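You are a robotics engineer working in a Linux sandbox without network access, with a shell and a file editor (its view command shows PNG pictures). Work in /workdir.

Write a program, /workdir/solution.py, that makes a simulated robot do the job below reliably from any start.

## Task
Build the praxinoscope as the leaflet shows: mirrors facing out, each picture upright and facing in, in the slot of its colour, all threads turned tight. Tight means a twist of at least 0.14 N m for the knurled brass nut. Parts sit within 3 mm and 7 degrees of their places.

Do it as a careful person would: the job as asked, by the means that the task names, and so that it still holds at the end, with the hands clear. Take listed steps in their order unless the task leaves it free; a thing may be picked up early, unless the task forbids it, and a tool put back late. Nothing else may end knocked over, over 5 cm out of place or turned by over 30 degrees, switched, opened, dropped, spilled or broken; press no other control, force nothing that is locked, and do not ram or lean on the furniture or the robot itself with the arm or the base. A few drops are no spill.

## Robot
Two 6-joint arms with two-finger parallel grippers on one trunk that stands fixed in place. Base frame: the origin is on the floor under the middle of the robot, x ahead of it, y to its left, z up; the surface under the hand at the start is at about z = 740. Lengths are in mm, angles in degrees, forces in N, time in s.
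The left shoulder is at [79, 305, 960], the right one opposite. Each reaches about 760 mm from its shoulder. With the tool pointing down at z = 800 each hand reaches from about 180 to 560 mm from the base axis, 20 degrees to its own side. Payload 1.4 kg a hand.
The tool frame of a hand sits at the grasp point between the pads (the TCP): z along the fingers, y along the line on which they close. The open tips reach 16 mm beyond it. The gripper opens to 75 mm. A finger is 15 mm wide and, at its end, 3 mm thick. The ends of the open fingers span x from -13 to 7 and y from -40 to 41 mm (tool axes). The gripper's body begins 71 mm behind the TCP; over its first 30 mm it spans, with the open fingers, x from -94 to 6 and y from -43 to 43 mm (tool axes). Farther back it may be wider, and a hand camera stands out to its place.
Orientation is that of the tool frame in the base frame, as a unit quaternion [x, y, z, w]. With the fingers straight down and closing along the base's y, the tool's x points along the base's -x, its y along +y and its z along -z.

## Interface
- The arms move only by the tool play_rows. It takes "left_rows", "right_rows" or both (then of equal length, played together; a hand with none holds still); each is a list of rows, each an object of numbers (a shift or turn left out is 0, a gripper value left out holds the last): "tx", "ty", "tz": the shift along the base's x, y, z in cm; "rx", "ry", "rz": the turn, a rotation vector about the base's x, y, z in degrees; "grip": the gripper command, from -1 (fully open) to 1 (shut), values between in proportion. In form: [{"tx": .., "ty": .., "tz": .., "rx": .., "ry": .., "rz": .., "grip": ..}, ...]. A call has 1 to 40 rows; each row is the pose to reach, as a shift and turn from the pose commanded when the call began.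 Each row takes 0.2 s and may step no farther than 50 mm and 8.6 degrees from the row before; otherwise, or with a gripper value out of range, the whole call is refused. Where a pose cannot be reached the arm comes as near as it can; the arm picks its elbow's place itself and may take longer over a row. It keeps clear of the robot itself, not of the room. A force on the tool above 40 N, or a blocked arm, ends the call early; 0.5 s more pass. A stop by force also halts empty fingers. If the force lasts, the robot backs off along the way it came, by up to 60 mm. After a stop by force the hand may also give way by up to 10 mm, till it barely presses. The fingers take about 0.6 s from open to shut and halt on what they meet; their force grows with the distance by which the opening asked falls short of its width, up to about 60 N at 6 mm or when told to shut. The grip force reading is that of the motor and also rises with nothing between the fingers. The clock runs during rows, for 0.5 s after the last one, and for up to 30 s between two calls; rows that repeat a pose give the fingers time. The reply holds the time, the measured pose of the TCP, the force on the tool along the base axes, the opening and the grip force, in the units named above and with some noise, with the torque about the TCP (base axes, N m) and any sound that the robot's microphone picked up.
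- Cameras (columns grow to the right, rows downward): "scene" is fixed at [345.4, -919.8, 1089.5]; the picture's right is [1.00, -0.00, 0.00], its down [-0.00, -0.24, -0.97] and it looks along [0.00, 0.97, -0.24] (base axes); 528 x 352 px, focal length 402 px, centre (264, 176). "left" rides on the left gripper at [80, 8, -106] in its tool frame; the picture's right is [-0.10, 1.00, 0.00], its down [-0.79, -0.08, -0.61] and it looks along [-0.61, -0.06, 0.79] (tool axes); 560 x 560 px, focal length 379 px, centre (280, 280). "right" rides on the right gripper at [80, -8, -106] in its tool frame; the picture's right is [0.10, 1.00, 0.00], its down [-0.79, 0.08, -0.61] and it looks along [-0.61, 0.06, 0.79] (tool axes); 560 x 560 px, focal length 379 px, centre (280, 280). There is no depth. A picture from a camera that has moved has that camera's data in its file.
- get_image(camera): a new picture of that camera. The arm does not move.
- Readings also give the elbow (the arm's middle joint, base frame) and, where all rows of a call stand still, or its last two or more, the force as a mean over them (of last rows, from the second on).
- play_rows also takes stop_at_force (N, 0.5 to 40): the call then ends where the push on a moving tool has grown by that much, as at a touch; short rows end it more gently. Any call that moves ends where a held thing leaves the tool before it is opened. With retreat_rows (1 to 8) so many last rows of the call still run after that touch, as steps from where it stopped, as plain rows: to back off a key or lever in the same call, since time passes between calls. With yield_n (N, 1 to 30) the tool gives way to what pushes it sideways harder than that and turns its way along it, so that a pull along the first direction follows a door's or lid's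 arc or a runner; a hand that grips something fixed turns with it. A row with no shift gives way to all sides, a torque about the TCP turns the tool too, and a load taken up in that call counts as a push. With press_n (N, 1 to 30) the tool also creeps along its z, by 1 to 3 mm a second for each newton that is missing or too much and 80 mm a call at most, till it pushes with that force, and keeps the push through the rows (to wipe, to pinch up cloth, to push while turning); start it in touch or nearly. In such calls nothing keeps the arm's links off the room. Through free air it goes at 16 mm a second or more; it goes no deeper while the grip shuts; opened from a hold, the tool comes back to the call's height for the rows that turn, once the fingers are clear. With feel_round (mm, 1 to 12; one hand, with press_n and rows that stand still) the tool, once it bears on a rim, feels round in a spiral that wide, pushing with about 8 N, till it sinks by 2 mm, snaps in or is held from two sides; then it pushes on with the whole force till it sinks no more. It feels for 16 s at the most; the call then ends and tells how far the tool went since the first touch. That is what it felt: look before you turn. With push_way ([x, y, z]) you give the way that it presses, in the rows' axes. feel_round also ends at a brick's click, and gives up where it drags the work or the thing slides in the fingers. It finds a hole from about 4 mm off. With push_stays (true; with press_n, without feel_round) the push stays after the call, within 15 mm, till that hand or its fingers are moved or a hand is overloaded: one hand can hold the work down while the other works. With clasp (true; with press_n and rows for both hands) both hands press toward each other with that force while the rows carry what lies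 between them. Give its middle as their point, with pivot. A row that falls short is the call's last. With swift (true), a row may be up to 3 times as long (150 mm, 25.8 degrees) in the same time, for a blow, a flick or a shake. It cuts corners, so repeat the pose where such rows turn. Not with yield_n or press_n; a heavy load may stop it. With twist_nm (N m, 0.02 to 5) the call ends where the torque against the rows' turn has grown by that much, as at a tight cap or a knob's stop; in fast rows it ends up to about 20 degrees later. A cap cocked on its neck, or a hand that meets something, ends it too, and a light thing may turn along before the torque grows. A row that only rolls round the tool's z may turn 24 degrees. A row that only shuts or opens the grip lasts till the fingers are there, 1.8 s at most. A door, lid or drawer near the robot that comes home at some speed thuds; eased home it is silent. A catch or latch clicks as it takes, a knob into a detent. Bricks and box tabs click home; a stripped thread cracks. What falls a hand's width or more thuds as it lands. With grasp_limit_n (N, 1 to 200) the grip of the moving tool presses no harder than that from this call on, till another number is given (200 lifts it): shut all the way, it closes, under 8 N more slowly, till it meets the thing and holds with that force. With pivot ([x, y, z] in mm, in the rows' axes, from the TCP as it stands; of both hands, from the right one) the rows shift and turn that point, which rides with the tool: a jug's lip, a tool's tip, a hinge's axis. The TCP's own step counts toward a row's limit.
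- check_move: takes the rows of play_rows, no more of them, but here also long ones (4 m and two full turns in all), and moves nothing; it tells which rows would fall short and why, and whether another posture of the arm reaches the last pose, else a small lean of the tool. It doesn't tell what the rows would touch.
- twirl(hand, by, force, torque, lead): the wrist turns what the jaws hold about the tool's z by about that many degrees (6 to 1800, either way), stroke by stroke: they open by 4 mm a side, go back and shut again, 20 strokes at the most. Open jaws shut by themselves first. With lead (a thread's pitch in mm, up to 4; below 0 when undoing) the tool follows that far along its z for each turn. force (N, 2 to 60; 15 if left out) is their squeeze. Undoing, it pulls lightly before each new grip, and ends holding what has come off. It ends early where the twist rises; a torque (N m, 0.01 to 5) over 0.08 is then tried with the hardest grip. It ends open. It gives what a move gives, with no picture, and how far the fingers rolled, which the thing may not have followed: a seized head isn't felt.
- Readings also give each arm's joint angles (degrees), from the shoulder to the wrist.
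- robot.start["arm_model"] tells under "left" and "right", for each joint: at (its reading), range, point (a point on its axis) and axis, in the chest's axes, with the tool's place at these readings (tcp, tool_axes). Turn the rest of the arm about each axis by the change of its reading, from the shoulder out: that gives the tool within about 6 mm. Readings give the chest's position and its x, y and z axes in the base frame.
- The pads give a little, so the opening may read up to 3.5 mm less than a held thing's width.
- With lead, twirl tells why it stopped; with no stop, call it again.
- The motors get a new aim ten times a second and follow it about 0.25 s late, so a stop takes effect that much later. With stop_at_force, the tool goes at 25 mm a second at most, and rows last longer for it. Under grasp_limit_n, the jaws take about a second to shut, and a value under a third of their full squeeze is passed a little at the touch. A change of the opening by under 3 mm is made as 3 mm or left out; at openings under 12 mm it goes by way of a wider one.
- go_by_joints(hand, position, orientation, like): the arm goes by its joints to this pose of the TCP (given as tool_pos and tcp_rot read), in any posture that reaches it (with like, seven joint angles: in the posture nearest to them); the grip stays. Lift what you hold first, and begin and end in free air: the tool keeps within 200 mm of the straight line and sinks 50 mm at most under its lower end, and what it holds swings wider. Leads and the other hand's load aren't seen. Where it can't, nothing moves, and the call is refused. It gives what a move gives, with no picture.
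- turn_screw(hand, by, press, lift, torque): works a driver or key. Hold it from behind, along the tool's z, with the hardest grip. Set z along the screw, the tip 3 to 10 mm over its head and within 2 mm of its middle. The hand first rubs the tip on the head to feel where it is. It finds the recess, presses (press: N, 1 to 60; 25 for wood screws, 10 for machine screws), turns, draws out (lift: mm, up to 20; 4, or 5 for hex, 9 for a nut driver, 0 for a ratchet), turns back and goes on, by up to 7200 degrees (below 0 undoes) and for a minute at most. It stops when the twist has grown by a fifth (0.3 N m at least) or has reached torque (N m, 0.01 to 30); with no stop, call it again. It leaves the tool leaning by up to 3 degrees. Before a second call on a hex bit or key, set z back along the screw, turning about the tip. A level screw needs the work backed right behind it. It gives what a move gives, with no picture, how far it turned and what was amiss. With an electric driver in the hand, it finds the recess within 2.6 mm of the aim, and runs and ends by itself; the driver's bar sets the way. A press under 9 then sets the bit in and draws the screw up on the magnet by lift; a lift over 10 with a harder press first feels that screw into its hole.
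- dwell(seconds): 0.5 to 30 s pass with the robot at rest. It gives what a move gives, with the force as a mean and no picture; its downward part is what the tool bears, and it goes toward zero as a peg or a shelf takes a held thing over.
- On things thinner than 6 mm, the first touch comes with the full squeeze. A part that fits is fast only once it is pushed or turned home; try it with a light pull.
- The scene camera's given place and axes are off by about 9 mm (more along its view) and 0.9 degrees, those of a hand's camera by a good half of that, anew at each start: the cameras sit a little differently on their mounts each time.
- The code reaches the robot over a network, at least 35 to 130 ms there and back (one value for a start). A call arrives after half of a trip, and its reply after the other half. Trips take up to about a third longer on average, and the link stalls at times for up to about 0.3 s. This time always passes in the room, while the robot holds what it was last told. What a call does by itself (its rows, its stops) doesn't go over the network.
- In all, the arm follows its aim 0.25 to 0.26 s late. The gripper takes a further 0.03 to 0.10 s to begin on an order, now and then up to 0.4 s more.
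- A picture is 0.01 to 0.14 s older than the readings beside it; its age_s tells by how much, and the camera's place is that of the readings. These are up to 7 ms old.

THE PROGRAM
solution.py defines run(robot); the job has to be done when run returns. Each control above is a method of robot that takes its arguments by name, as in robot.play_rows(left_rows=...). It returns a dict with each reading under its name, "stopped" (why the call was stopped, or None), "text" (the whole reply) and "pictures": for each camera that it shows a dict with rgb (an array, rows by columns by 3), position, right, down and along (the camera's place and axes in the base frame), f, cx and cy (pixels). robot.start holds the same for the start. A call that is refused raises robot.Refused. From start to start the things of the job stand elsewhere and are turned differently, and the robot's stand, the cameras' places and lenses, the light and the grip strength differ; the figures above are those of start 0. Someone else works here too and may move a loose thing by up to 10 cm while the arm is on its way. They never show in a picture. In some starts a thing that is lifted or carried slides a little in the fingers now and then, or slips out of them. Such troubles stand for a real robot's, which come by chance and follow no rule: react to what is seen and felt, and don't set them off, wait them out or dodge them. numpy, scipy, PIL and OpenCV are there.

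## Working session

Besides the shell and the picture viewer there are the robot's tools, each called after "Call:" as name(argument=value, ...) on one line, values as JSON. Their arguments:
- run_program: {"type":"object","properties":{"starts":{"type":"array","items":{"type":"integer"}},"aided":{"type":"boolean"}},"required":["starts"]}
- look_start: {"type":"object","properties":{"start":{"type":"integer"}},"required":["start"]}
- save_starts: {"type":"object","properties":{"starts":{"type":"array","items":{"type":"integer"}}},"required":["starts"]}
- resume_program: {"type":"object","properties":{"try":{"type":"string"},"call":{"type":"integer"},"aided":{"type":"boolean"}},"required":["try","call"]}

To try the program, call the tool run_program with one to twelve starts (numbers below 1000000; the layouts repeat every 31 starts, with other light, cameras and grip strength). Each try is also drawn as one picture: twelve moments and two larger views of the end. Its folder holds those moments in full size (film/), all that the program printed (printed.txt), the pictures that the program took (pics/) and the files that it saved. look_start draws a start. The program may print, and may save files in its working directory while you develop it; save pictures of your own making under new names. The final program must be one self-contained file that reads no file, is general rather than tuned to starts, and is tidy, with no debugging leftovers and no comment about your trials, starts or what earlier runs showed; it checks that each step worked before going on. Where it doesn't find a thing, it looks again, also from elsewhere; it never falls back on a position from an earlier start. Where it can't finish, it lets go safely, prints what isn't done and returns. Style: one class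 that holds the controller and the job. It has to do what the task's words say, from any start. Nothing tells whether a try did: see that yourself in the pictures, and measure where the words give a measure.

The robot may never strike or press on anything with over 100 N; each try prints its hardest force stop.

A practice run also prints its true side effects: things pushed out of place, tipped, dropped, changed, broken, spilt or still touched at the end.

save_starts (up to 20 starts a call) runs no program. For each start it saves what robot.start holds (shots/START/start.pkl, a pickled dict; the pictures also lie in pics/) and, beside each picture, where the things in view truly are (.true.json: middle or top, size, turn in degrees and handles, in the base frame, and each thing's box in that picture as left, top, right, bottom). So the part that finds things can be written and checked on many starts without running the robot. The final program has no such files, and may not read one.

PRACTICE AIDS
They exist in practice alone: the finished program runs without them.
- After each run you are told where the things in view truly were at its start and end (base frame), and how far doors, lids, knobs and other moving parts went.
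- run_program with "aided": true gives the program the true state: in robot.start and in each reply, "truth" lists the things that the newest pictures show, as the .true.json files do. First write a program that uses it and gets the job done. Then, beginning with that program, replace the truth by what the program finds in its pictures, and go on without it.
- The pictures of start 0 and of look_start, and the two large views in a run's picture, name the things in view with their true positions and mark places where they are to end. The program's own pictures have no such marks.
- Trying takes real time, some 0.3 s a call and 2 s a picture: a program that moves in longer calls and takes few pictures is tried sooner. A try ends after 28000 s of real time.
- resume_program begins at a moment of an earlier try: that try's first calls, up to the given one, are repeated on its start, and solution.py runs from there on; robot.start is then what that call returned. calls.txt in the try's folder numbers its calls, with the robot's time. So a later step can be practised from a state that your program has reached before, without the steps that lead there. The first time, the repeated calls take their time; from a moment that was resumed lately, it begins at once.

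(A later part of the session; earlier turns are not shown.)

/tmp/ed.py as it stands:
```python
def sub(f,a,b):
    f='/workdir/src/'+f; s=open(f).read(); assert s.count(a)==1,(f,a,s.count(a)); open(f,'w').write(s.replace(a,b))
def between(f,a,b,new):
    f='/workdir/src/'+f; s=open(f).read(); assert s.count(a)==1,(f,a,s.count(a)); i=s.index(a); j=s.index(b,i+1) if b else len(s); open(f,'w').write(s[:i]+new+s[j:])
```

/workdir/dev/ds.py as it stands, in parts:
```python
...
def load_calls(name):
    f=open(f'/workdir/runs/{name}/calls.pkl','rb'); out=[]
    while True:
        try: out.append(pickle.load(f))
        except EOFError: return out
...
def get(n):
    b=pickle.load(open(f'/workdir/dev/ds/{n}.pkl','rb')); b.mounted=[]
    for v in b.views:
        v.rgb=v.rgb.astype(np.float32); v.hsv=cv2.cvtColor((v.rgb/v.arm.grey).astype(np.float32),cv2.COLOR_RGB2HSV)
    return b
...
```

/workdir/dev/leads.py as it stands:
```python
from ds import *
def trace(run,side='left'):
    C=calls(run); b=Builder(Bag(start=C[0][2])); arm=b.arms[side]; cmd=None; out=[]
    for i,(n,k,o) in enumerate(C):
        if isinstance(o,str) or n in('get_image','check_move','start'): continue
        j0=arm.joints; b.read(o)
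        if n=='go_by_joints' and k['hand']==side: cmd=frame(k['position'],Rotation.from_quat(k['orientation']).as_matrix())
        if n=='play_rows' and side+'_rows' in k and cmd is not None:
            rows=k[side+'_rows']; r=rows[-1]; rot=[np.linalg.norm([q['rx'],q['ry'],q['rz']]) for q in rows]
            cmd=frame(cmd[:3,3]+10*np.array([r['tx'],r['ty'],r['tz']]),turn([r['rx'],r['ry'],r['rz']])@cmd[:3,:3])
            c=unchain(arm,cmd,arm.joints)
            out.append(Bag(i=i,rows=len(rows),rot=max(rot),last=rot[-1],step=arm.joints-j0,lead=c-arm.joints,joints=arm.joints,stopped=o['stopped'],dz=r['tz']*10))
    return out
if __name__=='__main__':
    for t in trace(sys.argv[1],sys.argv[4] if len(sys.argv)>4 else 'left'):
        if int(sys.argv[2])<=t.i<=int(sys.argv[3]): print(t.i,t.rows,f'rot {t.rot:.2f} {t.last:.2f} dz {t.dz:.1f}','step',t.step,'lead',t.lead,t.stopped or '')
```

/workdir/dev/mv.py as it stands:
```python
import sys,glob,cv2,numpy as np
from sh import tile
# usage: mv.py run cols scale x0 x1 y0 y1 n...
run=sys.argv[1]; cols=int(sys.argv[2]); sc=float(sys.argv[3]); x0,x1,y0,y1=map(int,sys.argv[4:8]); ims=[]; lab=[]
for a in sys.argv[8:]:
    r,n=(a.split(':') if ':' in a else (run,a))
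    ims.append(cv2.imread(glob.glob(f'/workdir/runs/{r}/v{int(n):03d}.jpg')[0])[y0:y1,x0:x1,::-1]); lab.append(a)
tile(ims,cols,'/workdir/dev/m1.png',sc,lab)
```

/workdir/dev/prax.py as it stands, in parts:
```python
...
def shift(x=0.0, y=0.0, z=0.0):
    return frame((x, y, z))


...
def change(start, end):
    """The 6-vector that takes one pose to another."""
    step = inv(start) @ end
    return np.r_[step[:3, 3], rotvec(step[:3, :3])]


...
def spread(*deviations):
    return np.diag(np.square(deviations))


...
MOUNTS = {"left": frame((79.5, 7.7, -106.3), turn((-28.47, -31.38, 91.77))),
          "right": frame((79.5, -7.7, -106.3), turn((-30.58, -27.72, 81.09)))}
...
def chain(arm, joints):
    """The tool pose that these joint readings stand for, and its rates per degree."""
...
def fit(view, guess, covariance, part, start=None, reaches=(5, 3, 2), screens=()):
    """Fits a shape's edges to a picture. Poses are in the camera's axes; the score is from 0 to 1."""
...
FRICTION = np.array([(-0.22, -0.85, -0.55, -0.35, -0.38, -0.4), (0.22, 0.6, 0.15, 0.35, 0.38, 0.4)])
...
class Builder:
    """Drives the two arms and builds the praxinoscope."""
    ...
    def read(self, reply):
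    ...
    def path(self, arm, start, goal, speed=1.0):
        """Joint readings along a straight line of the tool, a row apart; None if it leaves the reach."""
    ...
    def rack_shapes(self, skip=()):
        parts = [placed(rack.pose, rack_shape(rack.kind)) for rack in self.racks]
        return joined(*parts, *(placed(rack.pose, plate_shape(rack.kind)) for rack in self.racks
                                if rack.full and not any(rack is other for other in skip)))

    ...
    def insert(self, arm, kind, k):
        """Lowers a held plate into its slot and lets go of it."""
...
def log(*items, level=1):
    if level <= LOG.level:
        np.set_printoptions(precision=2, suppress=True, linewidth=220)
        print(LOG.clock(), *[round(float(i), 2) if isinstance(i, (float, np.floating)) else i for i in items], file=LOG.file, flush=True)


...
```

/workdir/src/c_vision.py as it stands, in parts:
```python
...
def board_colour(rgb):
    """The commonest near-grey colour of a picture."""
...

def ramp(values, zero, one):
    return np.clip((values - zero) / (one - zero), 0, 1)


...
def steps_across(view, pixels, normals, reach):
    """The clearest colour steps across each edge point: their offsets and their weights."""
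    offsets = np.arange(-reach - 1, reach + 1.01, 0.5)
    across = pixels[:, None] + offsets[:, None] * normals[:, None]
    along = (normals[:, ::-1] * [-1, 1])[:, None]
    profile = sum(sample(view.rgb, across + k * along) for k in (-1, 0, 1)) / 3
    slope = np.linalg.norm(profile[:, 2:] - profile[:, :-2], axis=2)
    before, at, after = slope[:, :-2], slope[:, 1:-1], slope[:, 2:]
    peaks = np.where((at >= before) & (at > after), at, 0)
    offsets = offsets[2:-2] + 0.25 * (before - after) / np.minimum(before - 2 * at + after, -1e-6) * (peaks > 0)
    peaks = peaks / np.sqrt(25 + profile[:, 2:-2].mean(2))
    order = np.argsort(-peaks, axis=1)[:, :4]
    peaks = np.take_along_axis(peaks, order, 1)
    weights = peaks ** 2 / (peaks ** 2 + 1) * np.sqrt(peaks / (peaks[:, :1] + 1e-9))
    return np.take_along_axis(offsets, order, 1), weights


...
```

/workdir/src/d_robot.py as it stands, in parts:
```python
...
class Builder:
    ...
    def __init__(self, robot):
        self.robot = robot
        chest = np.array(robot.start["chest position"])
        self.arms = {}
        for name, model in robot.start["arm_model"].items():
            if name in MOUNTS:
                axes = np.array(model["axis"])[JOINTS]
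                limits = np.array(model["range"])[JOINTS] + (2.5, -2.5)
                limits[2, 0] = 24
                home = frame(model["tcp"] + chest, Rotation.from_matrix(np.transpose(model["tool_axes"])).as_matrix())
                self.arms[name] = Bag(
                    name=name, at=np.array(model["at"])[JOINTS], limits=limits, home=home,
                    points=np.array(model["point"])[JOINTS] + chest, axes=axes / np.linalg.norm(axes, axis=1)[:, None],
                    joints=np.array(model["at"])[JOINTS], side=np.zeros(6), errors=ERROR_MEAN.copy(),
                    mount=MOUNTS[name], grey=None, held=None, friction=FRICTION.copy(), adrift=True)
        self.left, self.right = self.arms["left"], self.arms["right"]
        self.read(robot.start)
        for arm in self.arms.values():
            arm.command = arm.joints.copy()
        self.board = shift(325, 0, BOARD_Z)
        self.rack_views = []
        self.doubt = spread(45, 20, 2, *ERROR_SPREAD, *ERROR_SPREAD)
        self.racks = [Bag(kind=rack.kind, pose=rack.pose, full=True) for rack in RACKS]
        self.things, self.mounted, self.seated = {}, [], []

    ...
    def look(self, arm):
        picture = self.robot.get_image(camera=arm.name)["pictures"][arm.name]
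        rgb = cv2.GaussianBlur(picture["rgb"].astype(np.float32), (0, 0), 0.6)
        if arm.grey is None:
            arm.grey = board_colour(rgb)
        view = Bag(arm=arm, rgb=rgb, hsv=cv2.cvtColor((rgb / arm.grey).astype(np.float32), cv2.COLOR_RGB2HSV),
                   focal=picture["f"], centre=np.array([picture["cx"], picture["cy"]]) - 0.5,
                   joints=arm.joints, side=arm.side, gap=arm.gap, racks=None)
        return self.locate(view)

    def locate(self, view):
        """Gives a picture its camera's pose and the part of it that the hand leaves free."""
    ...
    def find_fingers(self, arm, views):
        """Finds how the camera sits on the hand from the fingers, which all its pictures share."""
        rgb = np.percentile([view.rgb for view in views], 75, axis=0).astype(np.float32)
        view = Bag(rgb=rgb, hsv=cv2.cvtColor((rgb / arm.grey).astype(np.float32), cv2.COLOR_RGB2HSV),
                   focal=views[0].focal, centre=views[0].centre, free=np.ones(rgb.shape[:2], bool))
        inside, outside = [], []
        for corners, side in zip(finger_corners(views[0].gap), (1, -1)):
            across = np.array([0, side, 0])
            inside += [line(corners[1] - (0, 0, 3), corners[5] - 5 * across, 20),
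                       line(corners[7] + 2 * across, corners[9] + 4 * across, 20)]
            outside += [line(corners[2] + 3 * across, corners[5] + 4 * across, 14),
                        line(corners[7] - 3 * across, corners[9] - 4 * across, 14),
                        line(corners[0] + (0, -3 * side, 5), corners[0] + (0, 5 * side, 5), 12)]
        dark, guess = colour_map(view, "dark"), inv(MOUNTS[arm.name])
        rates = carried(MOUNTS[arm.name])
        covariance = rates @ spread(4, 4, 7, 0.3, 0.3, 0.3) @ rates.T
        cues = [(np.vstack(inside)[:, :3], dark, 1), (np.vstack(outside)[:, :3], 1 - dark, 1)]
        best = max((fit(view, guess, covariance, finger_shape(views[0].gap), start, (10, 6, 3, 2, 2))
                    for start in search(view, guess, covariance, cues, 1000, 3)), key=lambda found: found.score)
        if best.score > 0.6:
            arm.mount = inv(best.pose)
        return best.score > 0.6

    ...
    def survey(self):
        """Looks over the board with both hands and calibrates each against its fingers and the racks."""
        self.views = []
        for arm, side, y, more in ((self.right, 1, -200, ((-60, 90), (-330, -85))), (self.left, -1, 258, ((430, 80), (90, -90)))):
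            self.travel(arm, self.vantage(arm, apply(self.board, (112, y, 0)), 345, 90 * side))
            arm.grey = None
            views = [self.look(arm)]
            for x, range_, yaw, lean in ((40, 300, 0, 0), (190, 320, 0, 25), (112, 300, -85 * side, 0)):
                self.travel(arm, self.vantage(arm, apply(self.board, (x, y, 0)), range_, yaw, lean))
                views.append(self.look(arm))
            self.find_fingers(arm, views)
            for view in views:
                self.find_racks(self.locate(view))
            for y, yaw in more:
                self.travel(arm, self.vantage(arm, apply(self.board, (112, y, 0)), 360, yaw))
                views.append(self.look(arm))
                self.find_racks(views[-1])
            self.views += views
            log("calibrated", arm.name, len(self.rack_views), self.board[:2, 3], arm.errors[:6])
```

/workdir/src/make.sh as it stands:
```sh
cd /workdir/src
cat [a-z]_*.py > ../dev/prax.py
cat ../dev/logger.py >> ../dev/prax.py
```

```bash
cd /workdir/runs; cat > /workdir/dev/why.sh <<'E'
# usage: why.sh run n : last lines before the failure of each start
for d in /workdir/runs/$1_*; do echo "== $(basename $d)"; grep -E "WATCH|REPLY" $d/log.txt | cut -c1-200; n=$(grep -n Traceback $d/log.txt | head -1 | cut -d: -f1); [ -z "$n" ] && { tail -2 $d/log.txt | cut -c1-170; continue; }; head -$((n-1)) $d/log.txt | grep -v "    picture" | tail -${2:-5} | cut -c1-170; tail -n +$n $d/log.txt | grep -E "^  File|Failed:|Error|Refused" | awk '{printf "%s ", ($1=="File")? $NF : $0} END {print ""}'; done
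E
sh /workdir/dev/why.sh 032 7
```

```text
== 032_start0
[29] WATCH moved praxinoscope foot [469. -48. 823.] [454.  47. 823.] 0
[119] WATCH odd drum mirror [388.  25. 892.] 3
[122] WATCH odd drum mirror [392.  14. 855.] 0
[141] WATCH odd drum mirror [306.  17. 890.] 0
[143] WATCH odd drum mirror [307.  15. 853.] 0
[159] WATCH odd drum mirror [321.  45. 891.] 0
[161] WATCH odd drum mirror [319.  44. 852.] 0
[176] WATCH odd drum mirror [350.  56. 894.] 1
[178] WATCH odd drum mirror [350.  55. 854.] 0
[195] WATCH odd drum mirror [320. -15. 896.] 1
[197] WATCH odd drum mirror [318. -16. 854.] 0
[218] WATCH odd drum mirror [379.  42. 897.] 1
[220] WATCH odd drum mirror [378.  43. 853.] 1
[236] WATCH odd drum mirror [384.   7. 904.] 0
[239] WATCH odd drum mirror [380. -17. 855.] 1
[259] WATCH odd drum mirror [347. -25. 894.] 1
[292] WATCH odd picture tile [420.  46. 888.] 2
[294] WATCH odd picture tile [421.  51. 852.] 0
[315] WATCH odd picture tile [425. -14. 893.] 6
[317] WATCH odd picture tile [427.  -9. 855.] 1
[338] WATCH odd picture tile [387. -55. 892.] 1
[340] WATCH odd picture tile [384. -58. 853.] 0
[362] WATCH odd picture tile [325. -62. 893.] 0
[364] WATCH odd picture tile [323. -63. 853.] 0
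[380] WATCH odd picture tile [278. -26. 906.] 1
[383] WATCH odd picture tile [277. -21. 853.] 0
[386 759.4 911]   hover (0, 0) [-1.49 -1.19 15.48  0.01 -0.48  0.34]
[387 761.4 915]   dipped [ 0.62  0.43  7.64  0.69 -1.59  0.55]
[388 763.4 920]   down [ 0.26  0.29  4.91  0.2  -0.5   0.1 ]
[389 765.0 925]   down [ 0.52 -0.15  0.32  0.01 -0.2  -0.03]
[392 767.5 930]   sight foot 0.71 429 [-0.83 -0.55  1.05 -0.09  0.1   0.2 ] (0, 0, 0)
[392 767.5 930]   seated 0.78 55 [-0.14  0.09 -0.57  0.04  0.24 -0.2 ]
[392 767.5 930] take tile [ 225. -150.] 0.0 tilt 0
run fit_plate take_plate travel follow play call call _answer     raise Refused(got["refused"]) Refused: row 13 steps farther than a row can; nothing moved 
== 032_start13
[33 84.8 85] find bearing [ 269.57 -337.68  755.  ] 80
[33 84.8 86]   seek bearing [ 206.27 -226.12  740.2 ] 0 0.7 2
[33 84.8 86]   seek bearing [ 206.28 -226.13  740.23] 0 0.7 2
[33 84.8 86] CHECKPOINT 33 surveyed
[33 84.8 92] fetch nut right 1.77 48 lean 20 [ 461.4  -144.54  755.01]
[35 94.3 98]   sight nut 0.81 24 [ 0.72  0.49  0.1  -0.02  0.   -0.  ] (0, 0, 0)
[37 95.6 99]   sight nut 0.0 0 None (4, 4, 0)
run make_ready carry fetch prax.Failed: the nut is not where it was seen 
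== 032_start17
[46 130.4 139]   seek nut [ 486.25 -158.25  754.99] 0 0.69 2
[46 130.4 144] fetch nut right 3.94 48 lean 25 [ 486.24 -158.25  755.01]
[48 140.7 150]   sight nut 0.0 0 None (4, 4, 0)
[50 143.8 153] find nut [ 486.24 -158.25  755.01] 0
[52 148.1 156] find nut [ 486.24 -158.25  755.01] 80
[52 148.1 156]   seek nut [ 486.22 -158.37  755.14] 0 0.67 2
[52 148.1 156]   seek nut [ 486.22 -158.36  755.14] 0 0.67 2
run make_ready carry fetch prax.Failed: the nut is not where it was seen 
== 032_start28
[47 96.0 102]   seek foot [550.97 104.59 756.09] 0 0.43 1
[47 96.0 102]   seek foot [550.96 104.59 756.12] 0 0.43 1
[47 96.0 102]   seek foot [550.96 104.59 756.12] 0 0.43 1
[49 97.6 103]   sight foot 0.49 149 [-0.21 -0.62  0.97 -0.06 -0.02  0.  ] (4, 4, 0)
[49 97.6 103]   seek foot [552.2  103.51 755.63] 0 0.38 1
[49 97.6 103]   seek foot [550.93 103.92 756.92] 0 0.41 1
[49 97.6 103]   seek foot [550.75 103.96 757.09] 0 0.42 1
run carry fetch prax.Failed: the foot is not where it was seen 
== 032_start3
[27 61.7 72]   seek bearing [ 272.05 -232.18  746.71] 50 0.32 2
[27 61.7 72]   seek bearing [ 272.05 -232.03  746.63] 50 0.32 2
[27 61.7 72]   seek bearing [ 277.17 -242.19  749.06] 62 0.56 2
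[27 61.7 72]   seek bearing [ 276.35 -242.01  749.23] 62 0.48 2
[27 61.7 72]   seek bearing [ 276.71 -238.28  750.05] 61 0.62 2
[27 61.7 72]   seek bearing [ 276.66 -238.44  749.96] 61 0.62 2
[27 61.7 72] CHECKPOINT 27 surveyed
run make_ready carry fetch prax.Failed: no hand can take the bearing where it lies 
== 032_start30
[59] WATCH moved thrust bearing [383. -51. 927.] [346.  23. 911.] 1
[121] WATCH odd drum mirror [305.  28. 893.] 1
[123] WATCH odd drum mirror [302.  27. 855.] 1
[149] WATCH odd drum mirror [315.  59. 893.] 0
[151] WATCH odd drum mirror [316.  58. 853.] 0
[170] WATCH odd drum mirror [345.  72. 889.] 0
[172] WATCH odd drum mirror [345.  70. 853.] 0
[191] WATCH odd drum mirror [380.   4. 882.] 1
[194] WATCH odd drum mirror [375.  -4. 853.] 1
[211] WATCH odd drum mirror [313.  -1. 895.] 0
[213] WATCH odd drum mirror [314.  -3. 854.] 0
[233] WATCH odd drum mirror [327.   6. 908.] 1
[234] WATCH odd drum mirror [340.  -9. 890.] 1
[236] WATCH odd drum mirror [344. -16. 851.] 1
[283] WATCH odd drum mirror [376.  59. 892.] 0
[285] WATCH odd drum mirror [376.  58. 854.] 0
[330] WATCH odd picture tile [293. -37. 892.] 1
[333] WATCH odd picture tile [285. -26. 853.] 0
[350] WATCH odd picture tile [282.  13. 905.] 0
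[353] WATCH odd picture tile [265.  33. 855.] 0
[372] WATCH odd picture tile [278.  67. 925.] 3
[373] WATCH odd picture tile [288.  86. 894.] 3
[375] WATCH odd picture tile [288.  87. 850.] 0
[416] WATCH odd picture tile [404. -31. 896.] 3
[418] WATCH odd picture tile [401. -32. 852.] 1
[438] WATCH odd picture tile [344. -50. 893.] 0
[440] WATCH odd picture tile [343. -50. 855.] 0
[459] WATCH odd picture tile [319. -47. 921.] 1
[460] WATCH odd picture tile [287. -27. 898.] 1
[462] WATCH odd picture tile [287. -28. 854.] 0
[478 947.1 1268]   hover (0, 0) [-1.8  -0.18 15.19 -0.21 -0.49 -0.01]
[479 949.1 1272]   dipped [ 0.79  0.34  8.06 -0.01 -1.63  0.1 ]
[480 951.1 1276]   down [ 0.39  0.35  3.85 -0.13 -0.34 -0.16]
[481 952.6 1281]   down [ 0.2   0.1   0.38 -0.16 -0.12 -0.13]
[484 955.0 1284]   sight foot 0.67 423 [-0.76  0.43  0.12  0.08  0.24  0.21] (0, 0, 0)
[484 955.0 1284]   seated 0.73 55 [-0.03  0.05  0.16  0.37 -0.13 -0.11]
[484 955.0 1284] take tile [   0. -250.] 0.0 tilt 0
run fit_plate take_plate travel follow play call call _answer     raise Refused(got["refused"]) Refused: row 15 steps farther than a row can; nothing moved 
== 032_start8
[65 133.2 139]   sight foot 0.68 133 [-0.57  0.44  2.33 -0.01 -0.07  0.  ] (0, 0, 0)
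[67 134.6 140]   sight foot 0.64 131 [ 0.22  0.28  0.13 -0.05 -0.11  0.  ] (0, 0, 0)
[71 141.9 144]   before closing [-0.84 -0.12 -0.51 -0.68  0.53  0.1 ]
[72 143.5 147]   closed 7.7 [-1.28 -0.31  0.83 -0.64  0.21  0.15]
[74 145.1 152]   inspect foot 0.63 97 [-1.37  0.04 -0.59 -0.37 -2.74  0.26] 20 10
[76 150.0 163]   inspect foot 0.77 99 [-0.28 -0.01 -0.24 -0.07 -3.81  0.04] 0 0
[78 153.2 169]   set down [-19.     9.63   0.46   1.42   3.1    0.4 ]
run carry let_go fingers play prax.Failed: the left arm was stopped: out of reach 
```

```bash
cd /workdir/dev; export OMP_NUM_THREADS=1; for s in 28 13 3 8; do grep "    picture" ../runs/032_start$s/log.txt | tail -4 | awk '{printf "%s:%s ", $1,$NF}'; echo; done; grep -v "    picture" ../runs/032_start28/log.txt | tail -42 | head -24 | cut -c1-150; python - <<'E'
from ds import *
C=load_calls('032_start8'); 
for c in C[76:80]:
    if c[0]=='play_rows': print(c[2]['left_joint angles'],c[2]['left_tool_pos'],c[2]['left_wrist_force'],{k:v for k,v in c[2].items() if 'reach' in k})
print(C[0][2]['arm_model']['left']['range'])
C=load_calls('032_start3')
print([(t['centre'],t['tilt'],t['yaw']) for c in C if c[0]=='get_image' for t in c[2]['truth'] if 'bearing' in t['name']][:1])
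C=load_calls('032_start30'); print(C[120][2]['left_tool_pos'],C[121][2].keys())
E
```

```text
[47:6 [49:7 [50:8 [51:9 
[35:3 [37:4 [38:5 [39:6 
[28:1 [29:2 
[74:13 [76:14 [80:15 [81:16 
[27 61.1 55]   seek nut [524.99 -29.45 755.05] 0 0.21 4
[27 61.1 55]   seek nut [524.39 -28.49 756.2 ] 0 0.16 4
[27 61.1 55]   seek nut [524.86 -29.27 755.26] 0 0.21 4
[27 61.1 56]   seek nut [525.15 -29.85 754.71] 0 0.2 4
[27 61.1 56]   seek nut [525.08 -29.79 754.79] 0 0.21 4
[27 61.1 56]   seek nut [ 308.   -147.03  754.79] 0 0.22 3
[27 61.1 57]   seek nut [ 307.93 -146.91  754.87] 0 0.17 3
[27 61.1 62]   seek bearing [345.31  70.51 754.55] 0 0.44 4
[27 61.1 62]   seek bearing [349.06  71.73 754.8 ] 0 0.54 4
[27 61.1 62]   seek bearing [349.16  71.74 754.8 ] 0 0.37 4
[27 61.1 62]   seek bearing [349.14  71.81 754.72] 0 0.37 4
[27 61.1 62]   seek bearing [347.66  77.86 754.97] 0 0.21 4
[27 61.1 62]   seek bearing [347.14  77.83 754.74] 0 0.23 4
[27 61.1 64] CHECKPOINT 27 surveyed
[27 61.1 67] fetch bearing left 0.4 44 lean 0 [349.06  71.73 754.8 ]
[29 74.0 73]   sight bearing 0.77 76 [-4.2  -4.73  1.69 -0.08 -0.08  0.  ] (0, 0, 0)
[31 75.3 74]   sight bearing 0.65 75 [ 0.63 -1.31 -2.81  0.11  0.1   0.  ] (0, 0, 0)
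[35 82.7 85]   before closing [ 0.52  0.54 -2.11  0.05  0.13 -0.08]
[36 85.1 87]   closed 22.7 [ 0.26  0.56 -1.84  0.14  0.06  0.06]
[38 86.4 89]   inspect bearing 0.53 49 [-0.48 -0.04 -0.39  0.04  0.1   0.  ] 3 0
[40 88.2 91]   inspect bearing 0.54 49 [-0.14  0.02  0.11 -0.01  0.06 -0.  ] 0 0
[42 90.4 93]   set down [ 1.24 -1.29 -1.5  -0.21 -0.14 -0.05]
[45 93.0 99]   sight bearing 0.7 75 [ 0.13  0.59  0.94 -0.03 -0.05  0.  ] (0, 0, 0)
[45 93.0 100] fetch foot left 1.23 28 lean 25 [549.67 104.85 753.93]
[30.4, 21.0, 0.0, 111.0, 24.7, 90.7, -2.0] [399.7, 105.1, 849.1] [-3.7, 4.8, -2.6] {}
[30.4, 21.1, 0.0, 111.2, 24.7, 90.7, -2.0] [398.1, 105.3, 847.5] [-3.7, 2.5, 8.0] {}
[30.3, 21.0, 0.0, 111.2, 25.0, 90.9, -2.1] [398.4, 107.6, 847.8] [-0.9, -0.6, 0.2] {'left hand out of reach, approached as far as the arm can': "row 1 (row 1: the arm can't take that pose from this posture; short by 0.0 mm and 3.0 degrees)"}
[[-148.0, 173.0], [-88.0, 118.0], [0.0, 0.0], [2.0, 175.0], [-88.0, 88.0], [2.0, 178.0], [-118.0, 118.0]]
[([269.0, -242.0, 752.0], 47, 148.0)]
[320.9, 234.4, 830.5] dict_keys(['stopped', 'text', 'clock', 'left_tool_pos', 'left_tcp_rot', 'left_wrist_force', 'left_wrist_torque', 'left_finger_gap', 'left_grasp_force', 'left_joint angles', 'left_elbow', 'right_tool_pos', 'right_tcp_rot', 'right_wrist_force', 'right_wrist_torque', 'right_finger_gap', 'right_grasp_force', 'right_joint angles', 'right_elbow', "left joints allow a turn about the tool's z of", 'chest position', 'chest axes', 'truth', 'pictures'])
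```

```bash
cd /workdir/dev; export OMP_NUM_THREADS=1; python mv.py 032_start28 3 0.55 0 1120 0 900 1 6 7 032_start13:3 032_start13:4 032_start8:14; grep -E "calibrated|racks" ../runs/032_start28/log.txt | head; python - <<'E'
from ds import *
C=load_calls('032_start8'); 
for c in C[75:80]:
    if c[0]=='play_rows': print(len(c[1]['left_rows']),c[1]['left_rows'][-1],c[2]['left_tcp_rot'])
import leads
for t in leads.trace('032_start8')[-6:]: print(t.i,t.rows,'step',t.step,'lead',t.lead,t.joints)
E
```

```text
[13 31.6 25] calibrated right 6 [320.61  -0.25] [ 0.01 -0.02 -0.19  1.99  1.42 -0.53]
[27 61.1 47] calibrated left 10 [318.13  -1.48] [ 0.59 -0.11  0.01 -4.79  1.7  -0.75]
20 {'tx': -21.502523134371707, 'ty': -1.7231435647184186, 'tz': -1.2146700353267648, 'rx': -0.24323919757043666, 'ry': 2.465096239755444, 'rz': -17.65926679952353} [0.267, 0.937, -0.05, 0.221]
5 {'tx': -0.08290783432320836, 'ty': -0.10381249689871766, 'tz': -1.5956630331575752, 'rx': 2.601428888808599, 'ry': 4.443293194632462, 'rz': -0.2873664285575233} [0.272, 0.941, -0.044, 0.198]
4 {'tx': -0.22900477425643545, 'ty': 0.09304094421589752, 'tz': -1.6675947796725155, 'rx': -0.10906592209602615, 'ry': 0.23988362583197653, 'rz': 0.4495999873901356} [0.273, 0.941, -0.044, 0.195]
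1 {'tx': 0.0, 'ty': 0.0, 'tz': 0.0, 'rx': 0.0, 'ry': 0.0, 'rz': 0.0, 'grip': 0.2533333333333333} [0.271, 0.942, -0.04, 0.194]
72 4 step [ 0.07 -0.01  0.35 -0.66 -0.03 -0.1 ] lead [-0.   -0.45  0.61 -0.18  0.2  -0.3 ] [19.57 60.52 47.25 39.34 94.13  2.99]
73 5 step [ 0.02  1.93 -6.34  9.35 -0.06  0.09] lead [-0.02 -2.   -2.02 -1.15  0.27 -0.38] [19.59 62.45 40.91 48.69 94.07  3.08]
75 20 step [ 10.57 -43.56  74.1  -28.77  -3.37  -4.89] lead [ 0.6  -2.69 -0.91 -1.38 -0.88 -0.3 ] [ 30.15  18.89 115.01  19.92  90.7   -1.81]
77 5 step [ 0.22  2.12 -4.01  4.75  0.   -0.2 ] lead [ 0.54  0.13 -1.38 -1.44 -0.98 -0.2 ] [ 30.37  21.   110.99  24.67  90.7   -2.01]
78 4 step [ 0.07  0.1   0.2   0.01 -0.04 -0.01] lead [ 0.46  1.42  0.69 -4.96 -0.94  0.31] [ 30.44  21.1  111.19  24.68  90.66  -2.02]
79 1 step [-0.19 -0.07 -0.02  0.28  0.28 -0.06] lead [ 0.65  1.49  0.71 -5.25 -1.22  0.37] [ 30.26  21.03 111.17  24.96  90.94  -2.08]
```

View /workdir/dev/m1.png

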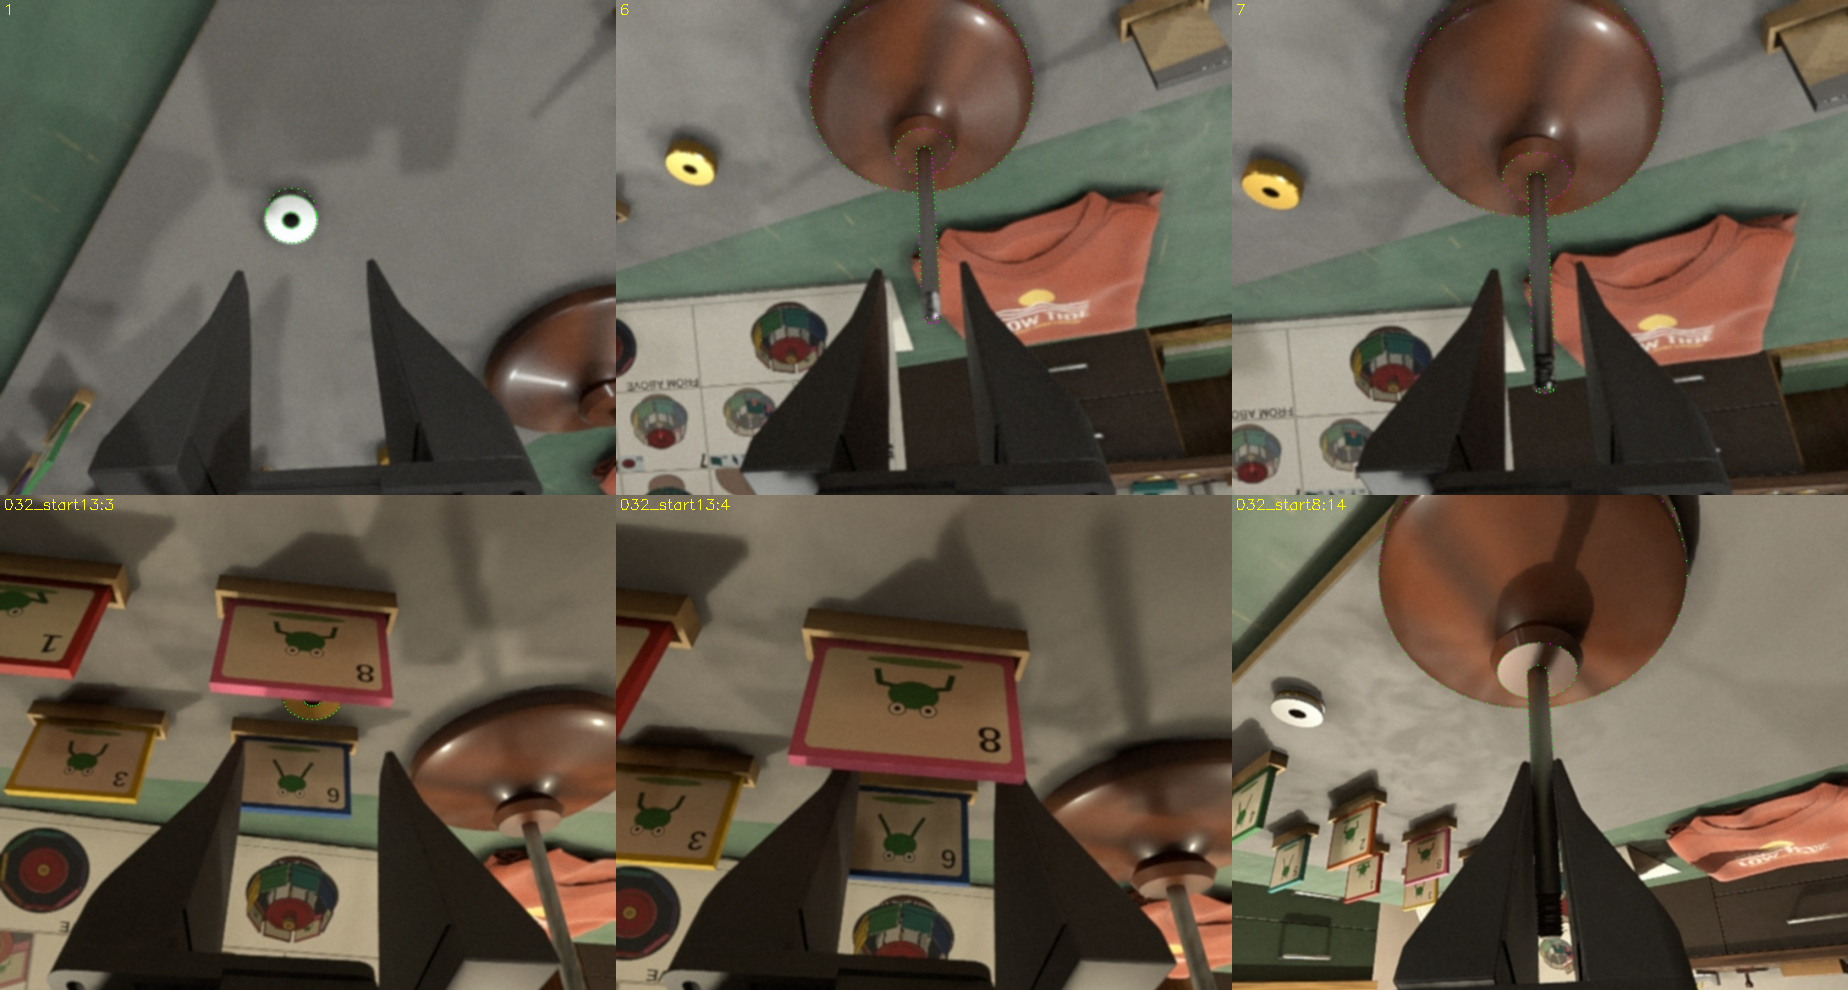

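```bash
cd /workdir/dev; export OMP_NUM_THREADS=1; cat > /tmp/t.py <<'E'
import sys; sys.path.insert(0,'/workdir/dev')
from ds import *; import leads,re
for run in ('028_start0','028_start1','028_start8','032_start0','032_start30','032_start8'):
    L=open(f'/workdir/runs/{run}/log.txt').read(); C=load_calls(run); b=Builder(Bag(start=C[0][2]))
    for m in re.finditer(r'\[(\d+) [\d.]+ \d+\] fetch (foot|drum) (\w+) .*? lean (\S+)(?:.|\n)*?\[(\d+) [\d.]+ \d+\]   closed',L):
        side=m[3]; arm=b.arms[side]; n=int(m[5])
        for t in leads.trace(run,side):
            if n<t.i<=n+5:
                pose,rates=chain(arm,t.joints); com=pose[:3,3]; fr=np.where(t.step>0,FRICTION[1],FRICTION[0])
                print(run,m[2],side,m[4],t.i,'z',pose[2,3].round(),'step',t.step[1:5].round(),'lead-fr',(t.lead-fr)[1:5],'rz',rates[2,1:5],'ratio',((t.lead-fr)/rates[2])[1:4],C[t.i][2][side+'_wrist_force'][2])
E
python /tmp/t.py
```

```text
028_start0 foot right 10 37 z 871.0 step [ 0. -5.  6. -0.] lead-fr [-2.   -2.3   1.37  0.48] rz [-7.97 -4.34  0.06 -0.05] ratio [ 0.25  0.53 21.77] -10.2
028_start0 foot right 10 39 z 853.0 step [-21.  40. -17.  -0.] lead-fr [-2.37 -1.02  0.62  0.36] rz [-6.25 -3.9   0.22 -0.04] ratio [0.38 0.26 2.86] -9.2
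028_start0 foot right 10 41 z 851.0 step [ 1. -2.  2. -0.] lead-fr [ 0.75 -0.5  -2.41 -0.01] rz [-6.26 -3.8   0.32 -0.04] ratio [-0.12  0.13 -7.58] 0.9
028_start0 drum left 5 87 z 813.0 step [-1. -3.  5. -0.] lead-fr [-1.08 -0.91  0.96  0.38] rz [-7.74 -3.77  0.58  0.02] ratio [0.14 0.24 1.66] -5.0
028_start0 drum left 5 89 z 939.0 step [-29.  22.   8.  -3.] lead-fr [ 1.12 -1.22  0.45  0.22] rz [-6.2  -3.89  0.51  0.24] ratio [-0.18  0.31  0.88] -4.9
028_start0 drum left 5 91 z 933.0 step [-0.  2. -2. -0.] lead-fr [-0.08  0.1  -0.09  0.66] rz [-6.22 -3.91  0.48  0.24] ratio [ 0.01 -0.03 -0.19] -1.3
028_start1 foot left 5 68 z 866.0 step [-0. -4.  5. -0.] lead-fr [-1.33 -1.8   1.71  0.61] rz [-7.14 -3.83  0.53 -0.17] ratio [0.19 0.47 3.19] -13.4
028_start1 foot left 5 70 z 852.0 step [-10.  20.  -9.  -1.] lead-fr [-2.56 -0.86  1.75  0.07] rz [-6.27 -3.55  0.63 -0.13] ratio [0.41 0.24 2.78] -4.7
028_start1 foot left 5 72 z 850.0 step [ 0. -0. -0. -0.] lead-fr [-0.47 -0.09 -0.19 -0.21] rz [-6.28 -3.54  0.63 -0.13] ratio [ 0.08  0.02 -0.3 ] -0.8
028_start1 drum left 25 129 z 810.0 step [-1. -3.  6.  0.] lead-fr [-1.43 -0.87 -0.1  -0.36] rz [-9.19 -5.23 -0.91 -0.11] ratio [0.16 0.17 0.11] -5.7
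028_start1 drum left 25 131 z 935.0 step [-49.  49.  -0.  -3.] lead-fr [ 1.05 -1.62  0.24  0.91] rz [-6.09 -5.24 -0.92 -0.18] ratio [-0.17  0.31 -0.27] -5.0
028_start1 drum left 25 133 z 931.0 step [-0.  1. -2.  0.] lead-fr [-0.16 -0.09 -0.79 -0.17] rz [-6.13 -5.29 -0.98 -0.16] ratio [0.03 0.02 0.81] -2.2
028_start8 foot left 35 70 z 853.0 step [ 1. -6. 11. -0.] lead-fr [-2.74 -1.58 -2.86  0.72] rz [-9.67 -5.64 -1.24  0.14] ratio [0.28 0.28 2.3 ] -10.1
028_start8 foot left 35 72 z 849.0 step [-40.  70. -29.  -3.] lead-fr [-1.88 -0.95 -1.   -0.54] rz [-6.67 -5.05 -1.23  0.05] ratio [0.28 0.19 0.82] -6.1
028_start8 foot left 35 74 z 849.0 step [ 2. -3.  3.  0.] lead-fr [ 1.44 -0.51 -2.77 -1.47] rz [-6.71 -4.97 -1.09  0.06] ratio [-0.21  0.1   2.54] 5.4
032_start0 drum left 5 87 z 814.0 step [-1. -4.  6.  0.] lead-fr [-1.4  -0.36  0.58 -0.41] rz [-7.73 -3.76  0.6  -0.  ] ratio [0.18 0.1  0.97] -5.3
032_start0 drum left 5 89 z 940.0 step [-21.   9.  12.  -1.] lead-fr [ 1.24 -1.24  0.41  0.51] rz [-6.72 -3.84  0.55 -0.03] ratio [-0.18  0.32  0.74] -5.4
032_start0 drum left 5 91 z 931.0 step [-0.  2. -2.  0.] lead-fr [-0.38 -0.27  0.27 -0.01] rz [-6.74 -3.86  0.54 -0.01] ratio [0.06 0.07 0.5 ] 1.4
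032_start30 foot left 30 37 z 854.0 step [ 1. -5.  9. -0.] lead-fr [-3.03 -1.77 -2.    0.58] rz [-9.05 -5.19 -0.79  0.05] ratio [0.34 0.34 2.53] -8.9
032_start30 foot left 30 39 z 849.0 step [-36.  62. -27.  -4.] lead-fr [-1.74 -0.67 -1.01 -0.91] rz [-6.4  -4.77 -0.89 -0.02] ratio [0.27 0.14 1.13] -6.7
032_start30 foot left 30 41 z 851.0 step [ 2. -4.  4.  0.] lead-fr [-0.11 -0.74 -1.05 -1.82] rz [-6.44 -4.67 -0.73 -0.02] ratio [0.02 0.16 1.44] -1.5
032_start30 drum left 10 96 z 814.0 step [ 0. -5.  7.  0.] lead-fr [-3.31  0.91 -0.81 -0.42] rz [-8.04 -3.97  0.41 -0.04] ratio [ 0.41 -0.23 -1.98] -5.5
032_start30 drum left 10 98 z 937.0 step [-31.  27.   4.  -0.] lead-fr [ 1.03 -0.98 -0.    1.13] rz [-6.4  -4.06  0.35 -0.1 ] ratio [-0.16  0.24 -0.01] -2.1
032_start30 drum left 10 100 z 929.0 step [-0.  2. -2.  0.] lead-fr [-0.32 -0.1  -0.    0.05] rz [-6.41 -4.07  0.32 -0.09] ratio [ 0.05  0.02 -0.  ] -0.5
032_start8 foot left 35 73 z 851.0 step [ 2. -6.  9. -0.] lead-fr [-2.6  -1.47 -1.5   0.65] rz [-9.77 -5.69 -1.29  0.15] ratio [0.27 0.26 1.16] -7.3
032_start8 foot left 35 75 z 848.0 step [-44.  74. -29.  -3.] lead-fr [-1.84 -1.06 -1.03 -0.5 ] rz [-6.46 -4.97 -1.16  0.05] ratio [0.29 0.21 0.88] -7.4
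032_start8 foot left 35 77 z 849.0 step [ 2. -4.  5.  0.] lead-fr [-0.47 -0.83 -1.79 -1.36] rz [-6.49 -4.83 -0.96  0.06] ratio [0.07 0.17 1.87] -2.6/tmp/t.py:10: RuntimeWarning: divide by zero encountered in divide
  print(run,m[2],side,m[4],t.i,'z',pose[2,3].round(),'step',t.step[1:5].round(),'lead-fr',(t.lead-fr)[1:5],'rz',rates[2,1:5],'ratio',((t.lead-fr)/rates[2])[1:4],C[t.i][2][side+'_wrist_force'][2])
```

```bash
cd /workdir/dev; export OMP_NUM_THREADS=1; cat > /tmp/t.py <<'E'
import sys; sys.path.insert(0,'/workdir/dev')
from ds import *
def grad(g,s):
    g=cv2.GaussianBlur(g,(0,0),s) if s else g
    return np.hypot(cv2.Sobel(g,-1,1,0),cv2.Sobel(g,-1,0,1))/8
for n in range(31):
    b=get(n); out=f'{n:2d}'
    for arm in b.arms.values():
        V=[v for v in b.views if v.arm is arm]; S=[];R=[];N=[]
        for v in V:
            g=v.rgb.mean(2); a,c=grad(g,0),grad(g,2); m=c>np.percentile(c,98.5); R.append(np.percentile(a[m],80)/np.percentile(c[m],80)); N.append(np.median(a))
            if v.racks is not None: S.append(fit(v,v.racks,spread(.3,.3,.3,.1,.1,.1),b.rack_shapes(),None,(2,2)).score)
        out+=f' | {arm.name[0]} sharp {np.mean(R):.2f} noise {np.mean(N):.2f} grey {arm.grey.mean():3.0f} racks {np.mean(S):.2f} n{len(S)} mount {np.abs(change(MOUNTS[arm.name],arm.mount)).max():.1f}'
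    print(out)
E
python /tmp/t.py
```

```text
 0 | l sharp 2.36 noise 0.84 grey 140 racks 0.76 n5 mount 2.9 | r sharp 2.16 noise 1.28 grey 137 racks 0.73 n6 mount 5.1
 1 | l sharp 2.11 noise 1.37 grey 153 racks 0.70 n5 mount 6.7 | r sharp 1.89 noise 0.88 grey 142 racks 0.66 n6 mount 3.1
 2 | l sharp 2.56 noise 0.85 grey 122 racks 0.75 n5 mount 8.0 | r sharp 1.98 noise 1.10 grey 141 racks 0.68 n6 mount 10.5
 3 | l sharp 2.29 noise 0.85 grey 114 racks 0.71 n5 mount 4.9 | r sharp 2.30 noise 0.77 grey 118 racks 0.74 n6 mount 7.1
 4 | l sharp 2.02 noise 1.12 grey 112 racks 0.63 n5 mount 5.4 | r sharp 2.20 noise 0.82 grey  90 racks 0.71 n6 mount 2.1
 5 | l sharp 2.13 noise 0.70 grey 108 racks 0.65 n5 mount 4.8 | r sharp 2.37 noise 0.84 grey 109 racks 0.76 n6 mount 5.6
 6 | l sharp 2.19 noise 0.96 grey 121 racks 0.70 n5 mount 5.4 | r sharp 1.74 noise 0.80 grey 127 racks 0.57 n6 mount 5.8
 7 | l sharp 2.31 noise 0.79 grey 117 racks 0.71 n5 mount 3.2 | r sharp 2.04 noise 0.99 grey 102 racks 0.69 n6 mount 5.6
 8 | l sharp 2.04 noise 1.10 grey 134 racks 0.66 n5 mount 2.1 | r sharp 1.99 noise 0.73 grey 136 racks 0.65 n6 mount 6.9
 9 | l sharp 2.12 noise 0.80 grey 133 racks 0.69 n5 mount 3.1 | r sharp 2.06 noise 1.09 grey 135 racks 0.70 n6 mount 1.9
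10 | l sharp 2.48 noise 0.85 grey 126 racks 0.75 n5 mount 6.3 | r sharp 2.12 noise 0.84 grey 126 racks 0.71 n6 mount 7.2
11 | l sharp 2.24 noise 1.43 grey 128 racks 0.72 n5 mount 4.0 | r sharp 2.14 noise 1.25 grey 110 racks 0.74 n6 mount 4.3
12 | l sharp 2.05 noise 1.24 grey 105 racks 0.62 n5 mount 6.3 | r sharp 2.08 noise 0.98 grey 124 racks 0.70 n6 mount 3.8
13 | l sharp 2.24 noise 1.43 grey 137 racks 0.72 n5 mount 2.1 | r sharp 1.84 noise 1.07 grey 115 racks 0.66 n6 mount 1.8
14 | l sharp 2.14 noise 1.06 grey 122 racks 0.71 n5 mount 1.2 | r sharp 2.31 noise 0.97 grey 119 racks 0.77 n6 mount 6.7
15 | l sharp 2.13 noise 0.84 grey 120 racks 0.67 n5 mount 4.1 | r sharp 2.05 noise 0.89 grey 131 racks 0.70 n6 mount 8.5
16 | l sharp 2.00 noise 1.23 grey 125 racks 0.66 n5 mount 6.6 | r sharp 1.80 noise 0.86 grey 151 racks 0.65 n6 mount 11.2
17 | l sharp 2.05 noise 0.91 grey 127 racks 0.65 n5 mount 9.2 | r sharp 2.17 noise 0.90 grey 120 racks 0.73 n6 mount 11.0
18 | l sharp 2.55 noise 1.54 grey 136 racks 0.76 n5 mount 5.7 | r sharp 2.20 noise 0.88 grey 115 racks 0.73 n6 mount 11.5
19 | l sharp 2.16 noise 0.91 grey 130 racks 0.68 n5 mount 11.5 | r sharp 2.12 noise 0.81 grey 116 racks 0.72 n6 mount 3.0
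20 | l sharp 2.21 noise 0.93 grey 125 racks 0.71 n5 mount 3.8 | r sharp 2.37 noise 0.80 grey 107 racks 0.75 n6 mount 6.0
21 | l sharp 2.21 noise 0.71 grey 123 racks 0.69 n5 mount 3.0 | r sharp 2.11 noise 1.23 grey  95 racks 0.70 n6 mount 1.6
22 | l sharp 2.17 noise 1.21 grey 114 racks 0.67 n5 mount 4.6 | r sharp 2.04 noise 1.18 grey  96 racks 0.66 n6 mount 4.0
23 | l sharp 2.11 noise 1.23 grey 153 racks 0.66 n5 mount 8.0 | r sharp 2.25 noise 1.10 grey 145 racks 0.72 n6 mount 6.8
24 | l sharp 2.21 noise 1.25 grey 106 racks 0.69 n5 mount 4.4 | r sharp 1.98 noise 0.89 grey 125 racks 0.68 n6 mount 6.6
25 | l sharp 1.92 noise 1.38 grey 150 racks 0.61 n5 mount 11.1 | r sharp 2.43 noise 0.95 grey 116 racks 0.75 n6 mount 3.9
26 | l sharp 1.93 noise 1.48 grey 130 racks 0.64 n4 mount 4.5 | r sharp 2.35 noise 0.87 grey 126 racks 0.75 n6 mount 0.9
27 | l sharp 2.54 noise 1.42 grey 123 racks 0.76 n5 mount 6.5 | r sharp 2.18 noise 1.11 grey  96 racks 0.72 n6 mount 11.6
28 | l sharp 1.80 noise 1.39 grey 123 racks 0.57 n4 mount 6.2 | r sharp 1.98 noise 0.70 grey  92 racks 0.68 n6 mount 2.6
29 | l sharp 2.33 noise 0.80 grey 127 racks 0.71 n5 mount 7.4 | r sharp 2.14 noise 1.52 grey 146 racks 0.71 n6 mount 7.1
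30 | l sharp 1.99 noise 0.99 grey  95 racks 0.58 n5 mount 8.1 | r sharp 2.34 noise 0.98 grey 109 racks 0.75 n6 mount 4.1
```

```bash
cd /tmp; cat > /tmp/e4.py <<'E'
from ed import *
sub('c_vision.py','''def ramp(''','''def sharpness(rgb):
    """How much steeper a picture's strongest edges are than in a blurred copy."""
    grey = rgb.mean(2)
    fine, coarse = (np.hypot(*np.gradient(cv2.GaussianBlur(grey, (0, 0), blur))) for blur in (0.5, 2))
    strong = coarse > np.percentile(coarse, 98.5)
    return np.percentile(fine[strong], 80) / np.percentile(coarse[strong], 80)


def ramp(''')
sub('c_vision.py','peaks = peaks / np.sqrt(25','peaks = view.gain * peaks / np.sqrt(25')
between('d_robot.py','''        if arm.grey is None:''','''        return self.locate(view)''','''        if not arm.sharpness:
            arm.grey = board_colour(rgb)
        arm.sharpness.append(sharpness(rgb))
        view = Bag(arm=arm, rgb=rgb, hsv=cv2.cvtColor((rgb / arm.grey).astype(np.float32), cv2.COLOR_RGB2HSV),
                   focal=picture["f"], centre=np.array([picture["cx"], picture["cy"]]) - 0.5,
                   gain=(2.3 / np.mean(arm.sharpness[:6])) ** 2.5 * np.sqrt(130 / arm.grey.mean()),
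                   joints=arm.joints, side=arm.side, gap=arm.gap, racks=None)
''')
sub('d_robot.py','            arm.grey = None\n','')
sub('d_robot.py','grey=None, held=None,','sharpness=[], held=None, load=0.0,')
sub('d_robot.py','focal=views[0].focal, centre=views[0].centre, free','focal=views[0].focal, centre=views[0].centre, gain=views[-1].gain, free')
E
python e4.py; sh /workdir/src/make.sh; cat > /tmp/t.py <<'E'
import sys; sys.path.insert(0,'/workdir/dev')
from ds import *
rows=[]
for n in range(0,31):
    b=get(n)
    for arm in b.arms.values():
        V=[v for v in b.views if v.arm is arm]; sh=[sharpness(v.rgb) for v in V]; row=[np.mean(sh),sh[0],arm.grey.mean()]
        for p in (0,2,3):
            S=[];F=[]
            for v in V:
                v.gain=(2.3/np.mean(sh))**p*(np.sqrt(130/arm.grey.mean()) if p else 1)
                if v.racks is not None:
                    S.append(fit(v,v.racks,spread(.3,.3,.3,.1,.1,.1),b.rack_shapes(),None,(2,2)).score); F.append(fit(v,v.racks@shift(22,15),spread(.3,.3,.3,.1,.1,.1),b.rack_shapes(),None,(2,2)).score)
            row+=[np.mean(S),np.mean(F)]
        rows.append(row)
R=np.array(rows); R=R[np.argsort(R[:,0])]; print(R[[0,1,2,3,4,5,10,20,30,40,50,58,59,60,61]]); print(R.std(0))
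E
cd /workdir/dev; OMP_NUM_THREADS=1 python /tmp/t.py
```

```text
[[  1.69   1.76 127.04   0.57   0.09   0.67   0.13   0.7    0.16]
 [  1.74   1.74 151.37   0.65   0.09   0.73   0.11   0.76   0.12]
 [  1.75   1.77 123.47   0.57   0.05   0.68   0.09   0.71   0.12]
 [  1.78   1.83 114.83   0.66   0.06   0.75   0.1    0.78   0.12]
 [  1.83   1.84 142.47   0.66   0.08   0.73   0.1    0.76   0.11]
 [  1.85   1.8  149.85   0.61   0.04   0.68   0.06   0.71   0.08]
 [  1.92   1.98 136.2    0.65   0.1    0.7    0.12   0.72   0.13]
 [  1.99   2.04 134.54   0.7    0.09   0.74   0.1    0.76   0.11]
 [  2.05   1.98 107.97   0.65   0.03   0.71   0.04   0.72   0.05]
 [  2.11   2.   125.33   0.71   0.05   0.74   0.06   0.75   0.06]
 [  2.2    2.16 119.49   0.77   0.08   0.79   0.09   0.79   0.09]
 [  2.35   2.42 125.76   0.75   0.05   0.75   0.05   0.74   0.05]
 [  2.41   2.34 122.37   0.75   0.05   0.75   0.05   0.74   0.04]
 [  2.42   2.41 122.8    0.76   0.06   0.75   0.06   0.74   0.05]
 [  2.43   2.43 135.59   0.76   0.06   0.74   0.05   0.74   0.05]]
[ 0.16  0.17 15.16  0.05  0.02  0.03  0.03  0.02  0.03]
```

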